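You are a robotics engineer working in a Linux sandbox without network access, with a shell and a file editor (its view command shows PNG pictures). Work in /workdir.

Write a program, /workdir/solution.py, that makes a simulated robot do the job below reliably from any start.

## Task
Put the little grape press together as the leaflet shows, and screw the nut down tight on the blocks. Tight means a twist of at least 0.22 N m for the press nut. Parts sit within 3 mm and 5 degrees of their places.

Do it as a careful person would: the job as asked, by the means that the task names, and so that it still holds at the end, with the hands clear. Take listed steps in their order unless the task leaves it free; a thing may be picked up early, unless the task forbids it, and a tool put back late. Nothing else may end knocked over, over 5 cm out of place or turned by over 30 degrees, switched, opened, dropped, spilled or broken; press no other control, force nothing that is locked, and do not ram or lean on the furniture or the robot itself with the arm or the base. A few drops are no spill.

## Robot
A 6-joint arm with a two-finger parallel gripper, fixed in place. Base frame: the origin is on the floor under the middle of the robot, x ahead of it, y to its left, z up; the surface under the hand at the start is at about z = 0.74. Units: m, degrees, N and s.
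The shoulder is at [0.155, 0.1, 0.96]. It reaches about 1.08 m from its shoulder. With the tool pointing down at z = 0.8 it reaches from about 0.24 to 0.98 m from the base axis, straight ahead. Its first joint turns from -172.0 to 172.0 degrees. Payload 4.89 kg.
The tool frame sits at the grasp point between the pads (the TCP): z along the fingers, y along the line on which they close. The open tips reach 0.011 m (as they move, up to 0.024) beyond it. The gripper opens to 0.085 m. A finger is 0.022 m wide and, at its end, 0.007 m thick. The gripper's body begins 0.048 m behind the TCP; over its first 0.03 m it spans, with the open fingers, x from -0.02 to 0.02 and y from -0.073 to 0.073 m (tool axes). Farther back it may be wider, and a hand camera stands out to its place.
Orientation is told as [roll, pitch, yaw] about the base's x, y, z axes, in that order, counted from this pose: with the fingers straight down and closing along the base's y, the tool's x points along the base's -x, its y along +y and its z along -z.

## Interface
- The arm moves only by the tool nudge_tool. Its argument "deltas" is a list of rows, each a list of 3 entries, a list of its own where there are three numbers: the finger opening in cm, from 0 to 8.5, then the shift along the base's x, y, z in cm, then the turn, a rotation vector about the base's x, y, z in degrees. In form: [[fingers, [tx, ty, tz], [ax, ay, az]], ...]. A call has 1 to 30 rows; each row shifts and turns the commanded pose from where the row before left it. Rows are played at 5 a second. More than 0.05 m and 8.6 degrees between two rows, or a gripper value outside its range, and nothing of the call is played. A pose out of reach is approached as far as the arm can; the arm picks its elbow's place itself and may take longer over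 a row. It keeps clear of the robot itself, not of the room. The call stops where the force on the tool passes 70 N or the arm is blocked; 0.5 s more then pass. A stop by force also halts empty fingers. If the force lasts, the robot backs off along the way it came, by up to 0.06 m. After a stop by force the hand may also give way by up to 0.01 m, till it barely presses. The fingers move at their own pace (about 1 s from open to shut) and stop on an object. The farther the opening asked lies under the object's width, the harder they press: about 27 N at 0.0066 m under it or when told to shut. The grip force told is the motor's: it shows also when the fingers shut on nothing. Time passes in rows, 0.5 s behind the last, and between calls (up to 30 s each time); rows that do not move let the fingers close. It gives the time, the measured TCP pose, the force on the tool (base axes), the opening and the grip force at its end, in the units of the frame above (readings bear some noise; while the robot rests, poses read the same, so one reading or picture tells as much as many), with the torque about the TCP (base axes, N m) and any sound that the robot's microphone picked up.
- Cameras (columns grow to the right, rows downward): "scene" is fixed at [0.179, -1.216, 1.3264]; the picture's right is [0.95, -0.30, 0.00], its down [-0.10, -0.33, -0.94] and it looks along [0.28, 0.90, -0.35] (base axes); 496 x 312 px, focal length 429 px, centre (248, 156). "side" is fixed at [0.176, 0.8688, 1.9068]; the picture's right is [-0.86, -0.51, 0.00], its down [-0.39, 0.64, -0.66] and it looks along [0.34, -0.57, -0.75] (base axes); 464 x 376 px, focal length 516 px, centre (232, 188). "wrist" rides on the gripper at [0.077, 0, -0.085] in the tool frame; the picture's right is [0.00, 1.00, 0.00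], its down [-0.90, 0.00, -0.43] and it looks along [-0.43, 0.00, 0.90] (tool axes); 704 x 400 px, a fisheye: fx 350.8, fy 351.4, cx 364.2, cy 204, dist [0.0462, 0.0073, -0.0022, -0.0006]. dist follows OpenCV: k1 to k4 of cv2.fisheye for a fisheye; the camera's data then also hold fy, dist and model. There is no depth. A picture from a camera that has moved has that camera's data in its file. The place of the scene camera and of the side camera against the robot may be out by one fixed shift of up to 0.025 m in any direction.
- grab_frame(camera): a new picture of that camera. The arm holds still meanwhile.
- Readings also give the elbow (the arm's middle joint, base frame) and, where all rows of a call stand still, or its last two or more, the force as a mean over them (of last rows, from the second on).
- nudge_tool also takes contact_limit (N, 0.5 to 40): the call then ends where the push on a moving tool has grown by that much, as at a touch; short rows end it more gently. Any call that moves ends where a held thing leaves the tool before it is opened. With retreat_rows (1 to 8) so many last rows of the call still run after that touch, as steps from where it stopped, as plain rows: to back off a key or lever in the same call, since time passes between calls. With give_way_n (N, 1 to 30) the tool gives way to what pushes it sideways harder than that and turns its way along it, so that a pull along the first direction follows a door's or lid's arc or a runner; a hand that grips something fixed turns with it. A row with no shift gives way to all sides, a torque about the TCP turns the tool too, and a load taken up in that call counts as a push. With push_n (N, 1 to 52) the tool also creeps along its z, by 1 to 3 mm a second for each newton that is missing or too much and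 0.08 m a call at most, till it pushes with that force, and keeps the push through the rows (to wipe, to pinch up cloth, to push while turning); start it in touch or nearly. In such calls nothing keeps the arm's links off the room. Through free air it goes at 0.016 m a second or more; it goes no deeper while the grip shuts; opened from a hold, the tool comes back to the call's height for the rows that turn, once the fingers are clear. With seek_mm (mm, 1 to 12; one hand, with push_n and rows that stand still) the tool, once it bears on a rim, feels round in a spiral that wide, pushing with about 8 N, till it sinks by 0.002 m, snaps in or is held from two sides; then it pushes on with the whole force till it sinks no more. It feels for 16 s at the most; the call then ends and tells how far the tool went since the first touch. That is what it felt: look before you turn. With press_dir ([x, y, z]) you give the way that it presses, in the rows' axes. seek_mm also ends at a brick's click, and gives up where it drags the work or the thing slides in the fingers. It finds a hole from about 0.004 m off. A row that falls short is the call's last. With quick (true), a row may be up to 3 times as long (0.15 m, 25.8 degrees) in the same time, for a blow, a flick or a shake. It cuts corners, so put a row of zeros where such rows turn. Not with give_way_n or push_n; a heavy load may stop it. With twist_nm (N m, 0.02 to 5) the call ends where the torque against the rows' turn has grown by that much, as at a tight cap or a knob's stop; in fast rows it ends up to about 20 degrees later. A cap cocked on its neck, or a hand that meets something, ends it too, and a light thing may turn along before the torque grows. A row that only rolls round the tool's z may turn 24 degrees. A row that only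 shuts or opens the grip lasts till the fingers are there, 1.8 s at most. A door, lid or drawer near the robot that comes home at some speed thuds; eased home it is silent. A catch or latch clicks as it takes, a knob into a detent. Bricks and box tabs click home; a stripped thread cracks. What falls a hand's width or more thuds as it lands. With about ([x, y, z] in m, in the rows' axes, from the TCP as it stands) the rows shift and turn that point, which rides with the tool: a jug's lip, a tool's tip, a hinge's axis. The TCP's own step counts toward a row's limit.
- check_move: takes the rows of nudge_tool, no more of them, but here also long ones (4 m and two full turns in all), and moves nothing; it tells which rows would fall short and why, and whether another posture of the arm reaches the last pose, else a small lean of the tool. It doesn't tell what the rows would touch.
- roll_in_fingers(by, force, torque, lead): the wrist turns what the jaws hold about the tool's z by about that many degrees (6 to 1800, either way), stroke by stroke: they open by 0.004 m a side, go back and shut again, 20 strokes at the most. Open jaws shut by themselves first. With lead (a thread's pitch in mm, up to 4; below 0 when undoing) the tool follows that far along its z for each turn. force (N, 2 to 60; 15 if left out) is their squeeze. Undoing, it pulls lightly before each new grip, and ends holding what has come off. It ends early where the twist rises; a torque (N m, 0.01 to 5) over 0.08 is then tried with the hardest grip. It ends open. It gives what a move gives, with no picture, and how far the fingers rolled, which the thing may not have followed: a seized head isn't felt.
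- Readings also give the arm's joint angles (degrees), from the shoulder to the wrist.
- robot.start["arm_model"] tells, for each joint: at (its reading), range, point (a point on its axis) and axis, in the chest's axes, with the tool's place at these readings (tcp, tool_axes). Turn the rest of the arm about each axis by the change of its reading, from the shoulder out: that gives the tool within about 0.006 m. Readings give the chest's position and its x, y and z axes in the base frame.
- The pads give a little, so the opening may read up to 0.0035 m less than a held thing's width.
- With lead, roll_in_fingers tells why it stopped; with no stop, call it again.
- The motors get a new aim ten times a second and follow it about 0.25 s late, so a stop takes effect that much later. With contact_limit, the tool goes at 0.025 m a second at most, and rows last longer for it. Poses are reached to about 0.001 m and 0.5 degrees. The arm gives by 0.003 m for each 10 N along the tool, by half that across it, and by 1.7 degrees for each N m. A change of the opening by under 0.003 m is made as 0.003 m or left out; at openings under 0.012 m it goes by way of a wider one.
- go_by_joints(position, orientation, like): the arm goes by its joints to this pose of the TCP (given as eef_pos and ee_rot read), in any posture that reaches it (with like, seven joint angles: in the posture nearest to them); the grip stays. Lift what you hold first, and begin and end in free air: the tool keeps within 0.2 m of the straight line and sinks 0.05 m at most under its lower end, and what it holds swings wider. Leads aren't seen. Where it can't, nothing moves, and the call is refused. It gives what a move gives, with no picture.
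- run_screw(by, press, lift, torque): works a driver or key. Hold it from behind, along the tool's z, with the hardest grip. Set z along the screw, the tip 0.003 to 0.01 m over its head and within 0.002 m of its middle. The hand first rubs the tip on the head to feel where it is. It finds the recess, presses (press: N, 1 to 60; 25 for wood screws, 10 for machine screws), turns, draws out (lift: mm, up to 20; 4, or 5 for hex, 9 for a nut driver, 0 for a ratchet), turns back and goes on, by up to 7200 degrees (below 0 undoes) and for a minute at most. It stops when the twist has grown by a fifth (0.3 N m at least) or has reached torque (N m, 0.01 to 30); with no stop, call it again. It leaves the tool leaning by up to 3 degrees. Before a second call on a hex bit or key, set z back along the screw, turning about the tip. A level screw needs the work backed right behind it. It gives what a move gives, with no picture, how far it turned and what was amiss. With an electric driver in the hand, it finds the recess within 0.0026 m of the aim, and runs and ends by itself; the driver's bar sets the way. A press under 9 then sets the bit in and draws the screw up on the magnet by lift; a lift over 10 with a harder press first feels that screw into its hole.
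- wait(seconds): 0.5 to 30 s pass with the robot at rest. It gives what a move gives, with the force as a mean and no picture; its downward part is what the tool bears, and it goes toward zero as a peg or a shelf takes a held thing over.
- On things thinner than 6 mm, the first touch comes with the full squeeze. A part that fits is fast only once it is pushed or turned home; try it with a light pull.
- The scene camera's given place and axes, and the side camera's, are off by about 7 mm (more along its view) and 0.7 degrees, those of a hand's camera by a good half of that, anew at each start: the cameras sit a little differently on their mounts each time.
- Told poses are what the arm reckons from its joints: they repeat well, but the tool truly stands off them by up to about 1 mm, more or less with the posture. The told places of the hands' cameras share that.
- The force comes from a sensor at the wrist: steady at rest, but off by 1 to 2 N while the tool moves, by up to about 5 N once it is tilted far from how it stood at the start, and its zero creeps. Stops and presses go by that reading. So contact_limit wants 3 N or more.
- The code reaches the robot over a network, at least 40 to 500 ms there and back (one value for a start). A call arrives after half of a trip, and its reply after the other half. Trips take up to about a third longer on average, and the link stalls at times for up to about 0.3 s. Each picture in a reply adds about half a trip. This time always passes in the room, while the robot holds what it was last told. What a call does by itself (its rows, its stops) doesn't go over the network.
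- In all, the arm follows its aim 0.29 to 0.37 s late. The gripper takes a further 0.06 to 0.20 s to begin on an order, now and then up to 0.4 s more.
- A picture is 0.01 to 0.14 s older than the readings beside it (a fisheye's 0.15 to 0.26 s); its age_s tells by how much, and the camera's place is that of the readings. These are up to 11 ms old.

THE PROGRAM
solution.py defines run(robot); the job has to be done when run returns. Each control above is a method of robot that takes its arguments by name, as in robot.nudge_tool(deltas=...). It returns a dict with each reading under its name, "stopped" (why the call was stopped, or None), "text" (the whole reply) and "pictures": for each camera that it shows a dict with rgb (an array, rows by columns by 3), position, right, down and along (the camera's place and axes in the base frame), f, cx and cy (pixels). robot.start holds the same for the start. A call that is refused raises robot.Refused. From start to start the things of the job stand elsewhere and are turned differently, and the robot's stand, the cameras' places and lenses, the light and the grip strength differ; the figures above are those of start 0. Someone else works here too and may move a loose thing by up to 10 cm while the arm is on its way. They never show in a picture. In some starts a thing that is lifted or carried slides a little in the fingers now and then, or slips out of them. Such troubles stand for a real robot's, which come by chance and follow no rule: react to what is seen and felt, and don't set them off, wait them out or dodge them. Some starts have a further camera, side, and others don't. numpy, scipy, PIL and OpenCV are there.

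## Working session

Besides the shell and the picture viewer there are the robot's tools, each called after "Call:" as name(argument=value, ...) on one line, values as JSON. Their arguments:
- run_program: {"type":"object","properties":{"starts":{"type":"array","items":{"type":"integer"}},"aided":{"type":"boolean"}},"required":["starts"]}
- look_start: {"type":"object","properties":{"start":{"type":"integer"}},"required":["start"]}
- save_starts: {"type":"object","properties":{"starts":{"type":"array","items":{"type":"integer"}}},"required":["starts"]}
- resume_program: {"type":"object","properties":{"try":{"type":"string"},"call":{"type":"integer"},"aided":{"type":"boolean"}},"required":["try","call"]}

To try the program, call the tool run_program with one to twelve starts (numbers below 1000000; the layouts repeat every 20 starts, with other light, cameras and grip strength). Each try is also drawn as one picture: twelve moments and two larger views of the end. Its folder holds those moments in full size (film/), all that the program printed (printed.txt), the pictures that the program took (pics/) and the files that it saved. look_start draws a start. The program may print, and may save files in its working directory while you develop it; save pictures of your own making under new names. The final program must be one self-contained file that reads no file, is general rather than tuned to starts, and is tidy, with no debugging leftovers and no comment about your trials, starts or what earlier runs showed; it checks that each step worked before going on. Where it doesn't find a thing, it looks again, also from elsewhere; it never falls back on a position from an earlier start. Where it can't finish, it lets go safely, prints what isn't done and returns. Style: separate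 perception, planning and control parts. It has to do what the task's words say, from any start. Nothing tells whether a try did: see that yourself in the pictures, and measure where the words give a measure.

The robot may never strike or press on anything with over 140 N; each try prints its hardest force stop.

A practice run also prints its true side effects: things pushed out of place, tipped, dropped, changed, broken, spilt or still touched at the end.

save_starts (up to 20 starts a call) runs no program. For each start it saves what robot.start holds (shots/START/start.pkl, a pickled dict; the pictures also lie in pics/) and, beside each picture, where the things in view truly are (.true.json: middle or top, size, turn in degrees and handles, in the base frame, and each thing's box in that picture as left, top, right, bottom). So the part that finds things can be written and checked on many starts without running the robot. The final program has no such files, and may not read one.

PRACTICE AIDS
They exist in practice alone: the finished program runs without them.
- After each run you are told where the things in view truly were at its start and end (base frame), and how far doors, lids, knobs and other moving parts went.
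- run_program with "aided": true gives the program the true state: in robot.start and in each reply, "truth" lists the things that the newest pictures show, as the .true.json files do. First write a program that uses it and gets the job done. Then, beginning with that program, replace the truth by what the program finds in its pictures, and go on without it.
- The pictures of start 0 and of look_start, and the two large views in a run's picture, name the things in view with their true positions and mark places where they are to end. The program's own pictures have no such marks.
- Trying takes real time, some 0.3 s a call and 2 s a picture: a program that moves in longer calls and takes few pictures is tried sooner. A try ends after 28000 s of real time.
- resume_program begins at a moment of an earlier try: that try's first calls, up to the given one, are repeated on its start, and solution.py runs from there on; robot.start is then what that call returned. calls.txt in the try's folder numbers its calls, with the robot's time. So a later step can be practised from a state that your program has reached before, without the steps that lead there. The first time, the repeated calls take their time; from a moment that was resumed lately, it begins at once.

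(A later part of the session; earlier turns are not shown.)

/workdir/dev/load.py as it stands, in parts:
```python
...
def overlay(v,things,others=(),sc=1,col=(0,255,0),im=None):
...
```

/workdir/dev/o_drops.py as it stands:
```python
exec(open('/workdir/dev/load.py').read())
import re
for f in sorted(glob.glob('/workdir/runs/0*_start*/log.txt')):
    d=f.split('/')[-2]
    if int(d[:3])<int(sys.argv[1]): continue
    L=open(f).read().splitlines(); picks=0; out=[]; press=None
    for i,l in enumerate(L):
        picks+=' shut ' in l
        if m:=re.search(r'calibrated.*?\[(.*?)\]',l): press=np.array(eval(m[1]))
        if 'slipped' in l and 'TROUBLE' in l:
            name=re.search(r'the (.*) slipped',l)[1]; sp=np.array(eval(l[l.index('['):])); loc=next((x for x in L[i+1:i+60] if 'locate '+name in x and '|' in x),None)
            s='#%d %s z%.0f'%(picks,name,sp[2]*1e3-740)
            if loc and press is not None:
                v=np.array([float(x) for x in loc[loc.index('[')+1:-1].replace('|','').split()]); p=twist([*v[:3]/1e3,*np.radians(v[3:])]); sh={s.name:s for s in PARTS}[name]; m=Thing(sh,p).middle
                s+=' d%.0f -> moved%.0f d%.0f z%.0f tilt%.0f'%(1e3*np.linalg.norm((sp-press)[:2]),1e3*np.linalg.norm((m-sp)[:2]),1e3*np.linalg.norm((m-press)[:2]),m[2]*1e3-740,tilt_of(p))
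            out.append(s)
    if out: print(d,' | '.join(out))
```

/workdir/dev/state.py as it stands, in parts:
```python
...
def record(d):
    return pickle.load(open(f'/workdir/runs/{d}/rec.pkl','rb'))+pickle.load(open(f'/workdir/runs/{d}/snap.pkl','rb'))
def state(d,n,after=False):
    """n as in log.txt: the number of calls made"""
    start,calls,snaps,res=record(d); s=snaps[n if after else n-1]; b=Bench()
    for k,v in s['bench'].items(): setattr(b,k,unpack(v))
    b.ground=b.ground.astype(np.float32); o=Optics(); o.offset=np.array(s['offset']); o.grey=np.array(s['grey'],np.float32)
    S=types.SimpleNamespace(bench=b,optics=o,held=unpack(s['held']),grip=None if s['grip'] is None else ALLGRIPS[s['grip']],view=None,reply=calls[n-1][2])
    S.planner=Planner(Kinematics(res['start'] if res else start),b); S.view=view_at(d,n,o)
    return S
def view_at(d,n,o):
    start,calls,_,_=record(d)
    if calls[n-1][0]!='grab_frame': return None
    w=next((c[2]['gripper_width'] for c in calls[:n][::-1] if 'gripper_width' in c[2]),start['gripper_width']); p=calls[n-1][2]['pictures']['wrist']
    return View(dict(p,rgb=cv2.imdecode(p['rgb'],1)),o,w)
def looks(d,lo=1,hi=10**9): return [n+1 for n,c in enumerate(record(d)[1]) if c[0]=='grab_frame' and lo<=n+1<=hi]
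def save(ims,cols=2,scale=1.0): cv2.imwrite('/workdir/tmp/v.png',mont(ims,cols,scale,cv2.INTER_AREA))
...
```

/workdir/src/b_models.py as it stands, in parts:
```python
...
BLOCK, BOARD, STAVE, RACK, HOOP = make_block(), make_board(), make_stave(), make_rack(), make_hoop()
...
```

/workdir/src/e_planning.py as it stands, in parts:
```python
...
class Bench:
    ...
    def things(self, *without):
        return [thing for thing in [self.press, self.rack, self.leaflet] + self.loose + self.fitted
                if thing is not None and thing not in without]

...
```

```bash
cd /workdir && cat > tmp/q.py <<'E'
exec(open('dev/state.py').read())
ims=[]
for d,n in (('030_start35',396),('030_start39',519)):
    S=state(d,n+1); ks=looks(d,n-12,n); views=[view_at(d,k,S.optics) for k in ks]; print(d,ks,[(p.shape.name,np.round(p.middle,3)) for p in S.bench.loose])
    for v in (views[0],views[1],views[3]):
        ims.append(overlay(v,[p for p in S.bench.loose if p.shape is STAVE],S.bench.things()))
save([ims[i] for i in (0,3,1,4,2,5)],2,1.0)
E
rm -f tmp/v.png; python3 tmp/q.py; sed -n 60,96p src/b_models.py
```

```text
030_start35 [387, 389, 391, 394, 396] [('stave', array([0.69 , 0.331, 0.796])), ('stave', array([0.645, 0.328, 0.796])), ('hoop', array([0.913, 0.31 , 0.752])), ('nut', array([ 0.888, -0.324,  0.757])), ('stave', array([0.652, 0.21 , 0.797]))]
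030_start39 [510, 512, 515, 517, 519] [('nut', array([ 0.904, -0.022,  0.757])), ('hoop', array([0.905, 0.283, 0.752]))]
    corner, angle = np.sqrt(radius ** 2 - flat ** 2), np.degrees(np.arcsin(flat / radius))
    for z in (0.0, plate):
        shape.arc(radius, z, 70, angle, 180 - angle)
        shape.line((-corner, flat, z), (corner, flat, z))
    for x in (-corner, corner):
        shape.line((x, flat, 0), (x, flat, plate))
    return shape


def make_stave():
    """Its edges are bevelled, and its foot is drawn in to stand clear in a slot. Short edges get many points."""
    shape = Shape("stave")
    x, y, taper = STAVE_HALF_WIDTH, STAVE_HALF_THICKNESS, mm(6)
    shape.box((-x, -y, taper), (x, y, STAVE_HEIGHT), WOOD)
    shape.box((mm(1) - x, mm(1) - y, 0), (x - mm(1), y - mm(1), taper), WOOD)
    shape.rectangle(x - mm(0.9), y - mm(0.1), STAVE_HEIGHT - mm(0.05), count=12)
    shape.rectangle(x - mm(0.6), y - mm(1), 0.0, count=12)
    for corner in itertools.product((mm(0.8) - x, x - mm(0.8)), (mm(0.1) - y, y - mm(0.1))):
        shape.line((*corner, taper), (*corner, STAVE_HEIGHT), count=10)
    return shape


def make_rack():
    shape = Shape("rack")
    shape.box(mm(-88, -62, 0), mm(88, 62, 8), WOOD)
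    for row, side in itertools.product((-45, 0, 45), (-10, 10)):
        shape.box(mm(-85, row + side - 4, 0), mm(85, row + side + 4, 26), WOOD)
        shape.rectangle(*mm(85, 4, 26), shift(0, mm(row + side)))
    return shape


def make_full_rack():
    shape = Shape("rack of staves")
    shape.include(RACK, np.eye(4))
    for place in RACK_PLACES:
        shape.include(STAVE, place)
    return shape
```

View /workdir/tmp/v.png

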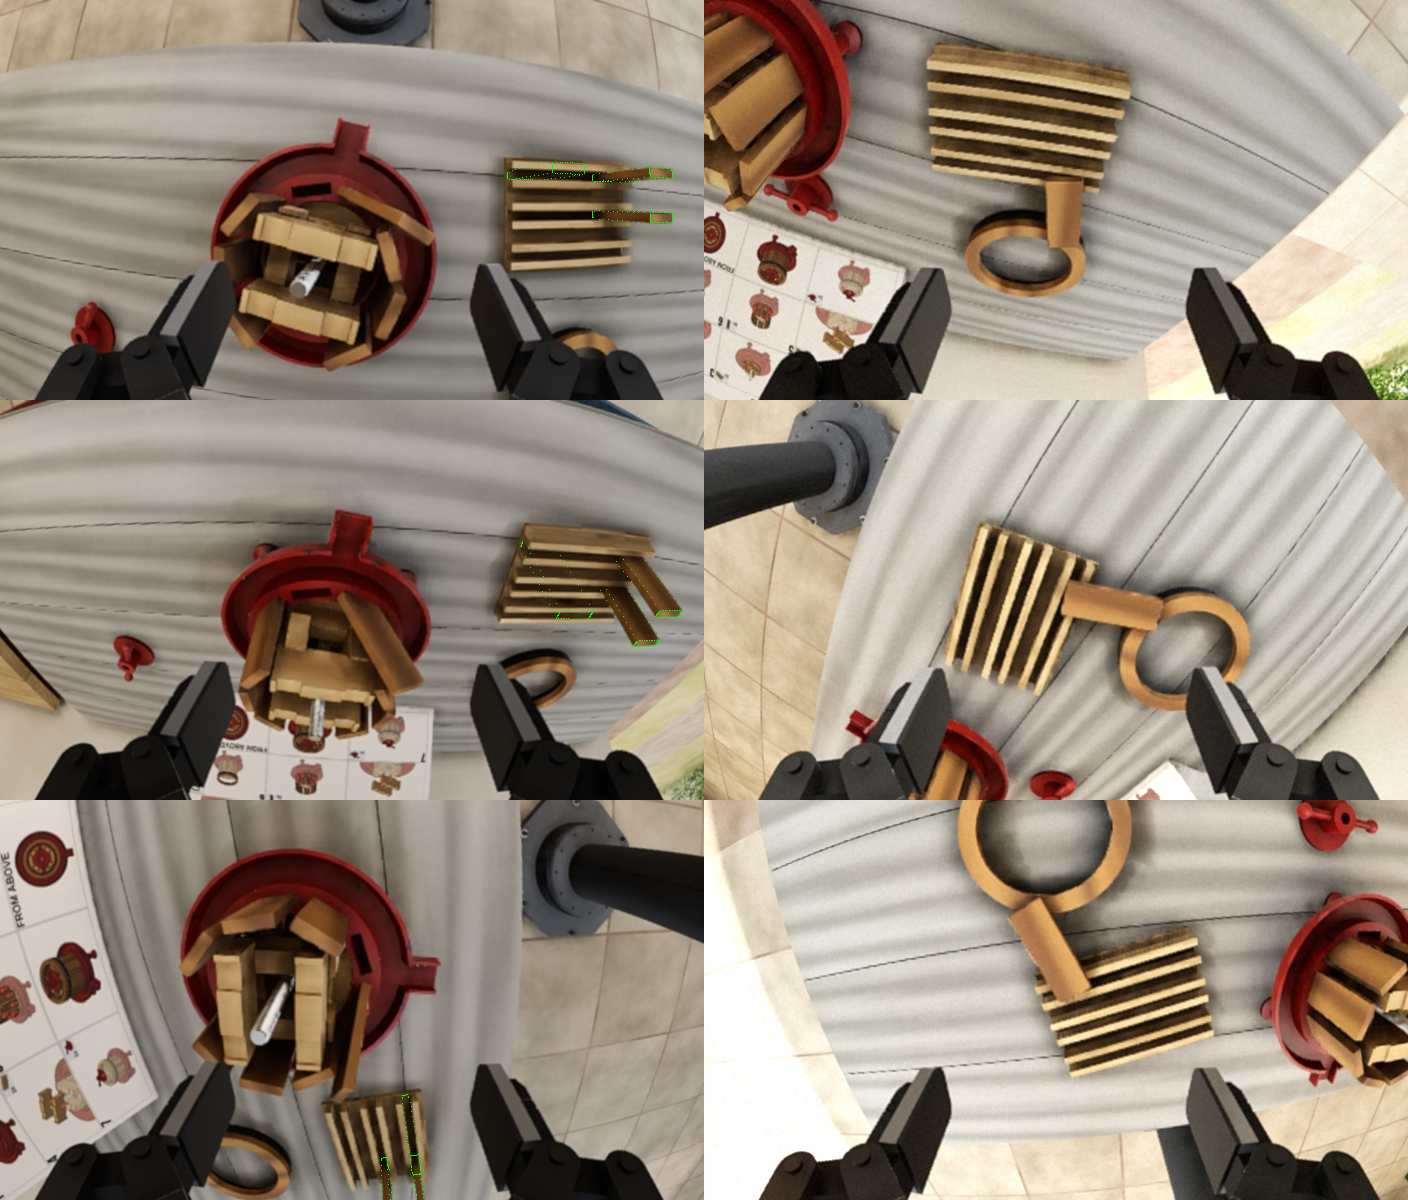

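```bash
cd /workdir && python3 dev/o_drops.py 15 | cut -c1-330; du -sh runs; df -h . | tail -1; python3 - <<'E'
exec(open('dev/state.py').read())
s,c,_,_=record('030_start39'); print(c[518][0],c[518][2].keys()); print(c[518][2].get('truth')[:3]); 
E
```

```text
021_start2 #5 block z94 d150 -> moved42 d188 z18 tilt0 | #7 block z63 d307 -> moved46 d348 z18 tilt0
021_start9 #14 stave z125 d132 -> moved134 d251 z18 tilt90
023_start11 #6 block z66 d334 -> moved50 d383 z9 tilt90 | #7 block z33 d383 -> moved0 d383 z8 tilt90
023_start12 #3 block z202 d27 -> moved290 d270 z8 tilt90
023_start14 #16 hoop z89 d211 -> moved51 d187 z13 tilt0 | #17 hoop z83 d227 -> moved80 d282 z13 tilt0
023_start4 #6 block z66 d366 -> moved52 d414 z19 tilt0
025_start18 #5 block z152 d55 -> moved153 d200 z8 tilt90 | #7 block z33 d200 -> moved8 d203 z8 tilt90 | #14 stave z168 d262 -> moved3 d265 z57 tilt0
025_start20 #7 stave z81 d183 -> moved17 d166 z57 tilt0
026_start23 #4 block z64 d200 -> moved43 d224 z8 tilt90 | #6 block z94 d154 -> moved58 d197 z8 tilt90 | #13 stave z113 d67 -> moved121 d183 z3 tilt90
028_start28 #5 block z65 d164 -> moved68 d226 z17 tilt0 | #8 stave z130 d77 -> moved191 d198 z17 tilt90 | #11 stave z138 d167 -> moved347 d366 z55 tilt0
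028_start29 #1 half board z98
028_start30 #4 block z100 d103 -> moved73 d175 z7 tilt90 | #7 block z88 d400 -> moved70 d367 z8 tilt90 | #15 stave z140 d118 -> moved97 d200 z16 tilt90 | #22 nut z216
028_start31 #2 half board z105 d157 -> moved50 d198 z17 tilt0 | #8 stave z140 d166 -> moved23 d144 z35 tilt133 | #17 stave z100 d228 -> moved82 d202 z16 tilt74 | #21 nut z61 d250 -> moved22 d270 z17 tilt0
028_start32 #2 half board z71 d212 -> moved45 d250 z17 tilt0 | #6 block z44 d364 -> moved2 d366 z18 tilt180 | #9 block z64 d338 -> moved78 d415 z8 tilt90 | #13 block z117 d40 -> moved66 d63 z80 tilt84 | #22 stave z139 d87 -> moved85 d129 z4 tilt90
028_start33 #5 block z94 d156 -> moved74 d218 z18 tilt0 | #18 nut z205
029_start40 #5 block z44 d302 -> moved2 d301 z19 tilt0
030_start29 #1 half board z98 d110 -> moved37 d138 z32 tilt66 | #4 half board z86 d30 -> moved4 d33 z66 tilt10 | #7 block z117 d40 -> moved42 d83 z72 tilt58 | #13 block z48 d271 -> moved57 d242 z8 tilt90 | #24 stave z140 d197 -> moved17 d198 z3 tilt91
030_start30 #4 block z97 d117 -> moved74 d181 z8 tilt90 | #7 block z88 d358 -> moved50 d311 z8 tilt90 | #15 stave z139 d118 -> moved134 d219 z3 tilt91 | #22 nut z215 d1 -> moved1 d0 z172 tilt0
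030_start32 #2 half board z71 d202 -> moved64 d251 z17 tilt0 | #6 block z44 d364 -> moved1 d364 z18 tilt0 | #8 block z87 d173 -> moved52 d218 z8 tilt90 | #9 block z75 d270 -> moved18 d252 z8 tilt90 | #13 stave z125 d70 -> moved91 d151 z4 tilt90 | #22 stave z140 d87 -> moved20 d70 z86 tilt146
030_start33 #5 block z95 d157 -> moved89 d230 z18 tilt0 | #18 nut z205 d1 -> moved1 d1 z172 tilt0
030_start35 #2 half board z63 d374 -> moved57 d417 z17 tilt115 | #5 block z125 d47 -> moved200 d240 z7 tilt90 | #8 block z66 d195 -> moved99 d284 z8 tilt90 | #10 block z64 d441 -> moved48 d413 z8 tilt90 | #21 stave z119 d66 -> moved185 d236 z57 tilt0 | #27 stave z133 d79 -> moved173 d233 z56 tilt0 | #29 stave z119 d65 -> moved43
030_start37 #2 half board z42 d382 -> moved8 d384 z17 tilt0 | #10 stave z139 d115 -> moved58 d116 z6 tilt88
030_start39 #2 half board z90 d35 -> moved10 d32 z67 tilt11 | #5 block z109 d104 -> moved73 d157 z8 tilt90 | #8 block z128 d88 -> moved130 d218 z8 tilt90 | #17 stave z139 d108 -> moved132 d182 z9 tilt80 | #25 stave z139 d86 -> moved45 d85 z70 tilt77 | #26 stave z168 d84 -> moved19 d88 z71 tilt103
8.6G	runs
/dev/vda        252G   11G   71G  13% /
grab_frame dict_keys(['stopped', 'text', 'taken', 'truth', 'pictures'])
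[{'name': 'grape press', 'centre': [0.707, -0.035, 0.827], 'size': [0.218, 0.244, 0.173], 'yaw': -93.0, 'tilt': 0, 'foot_top_z': [0.74, 0.913]}, {'name': 'half board', 'centre': [0.69, -0.034, 0.803], 'size': [0.108, 0.047, 0.036], 'yaw': 87.0, 'tilt': 0, 'foot_top_z': [0.785, 0.821]}, {'name': 'half board', 'centre': [0.752, -0.038, 0.803], 'size': [0.108, 0.047, 0.036], 'yaw': -93.0, 'tilt': 0, 'foot_top_z': [0.785, 0.821]}]
```

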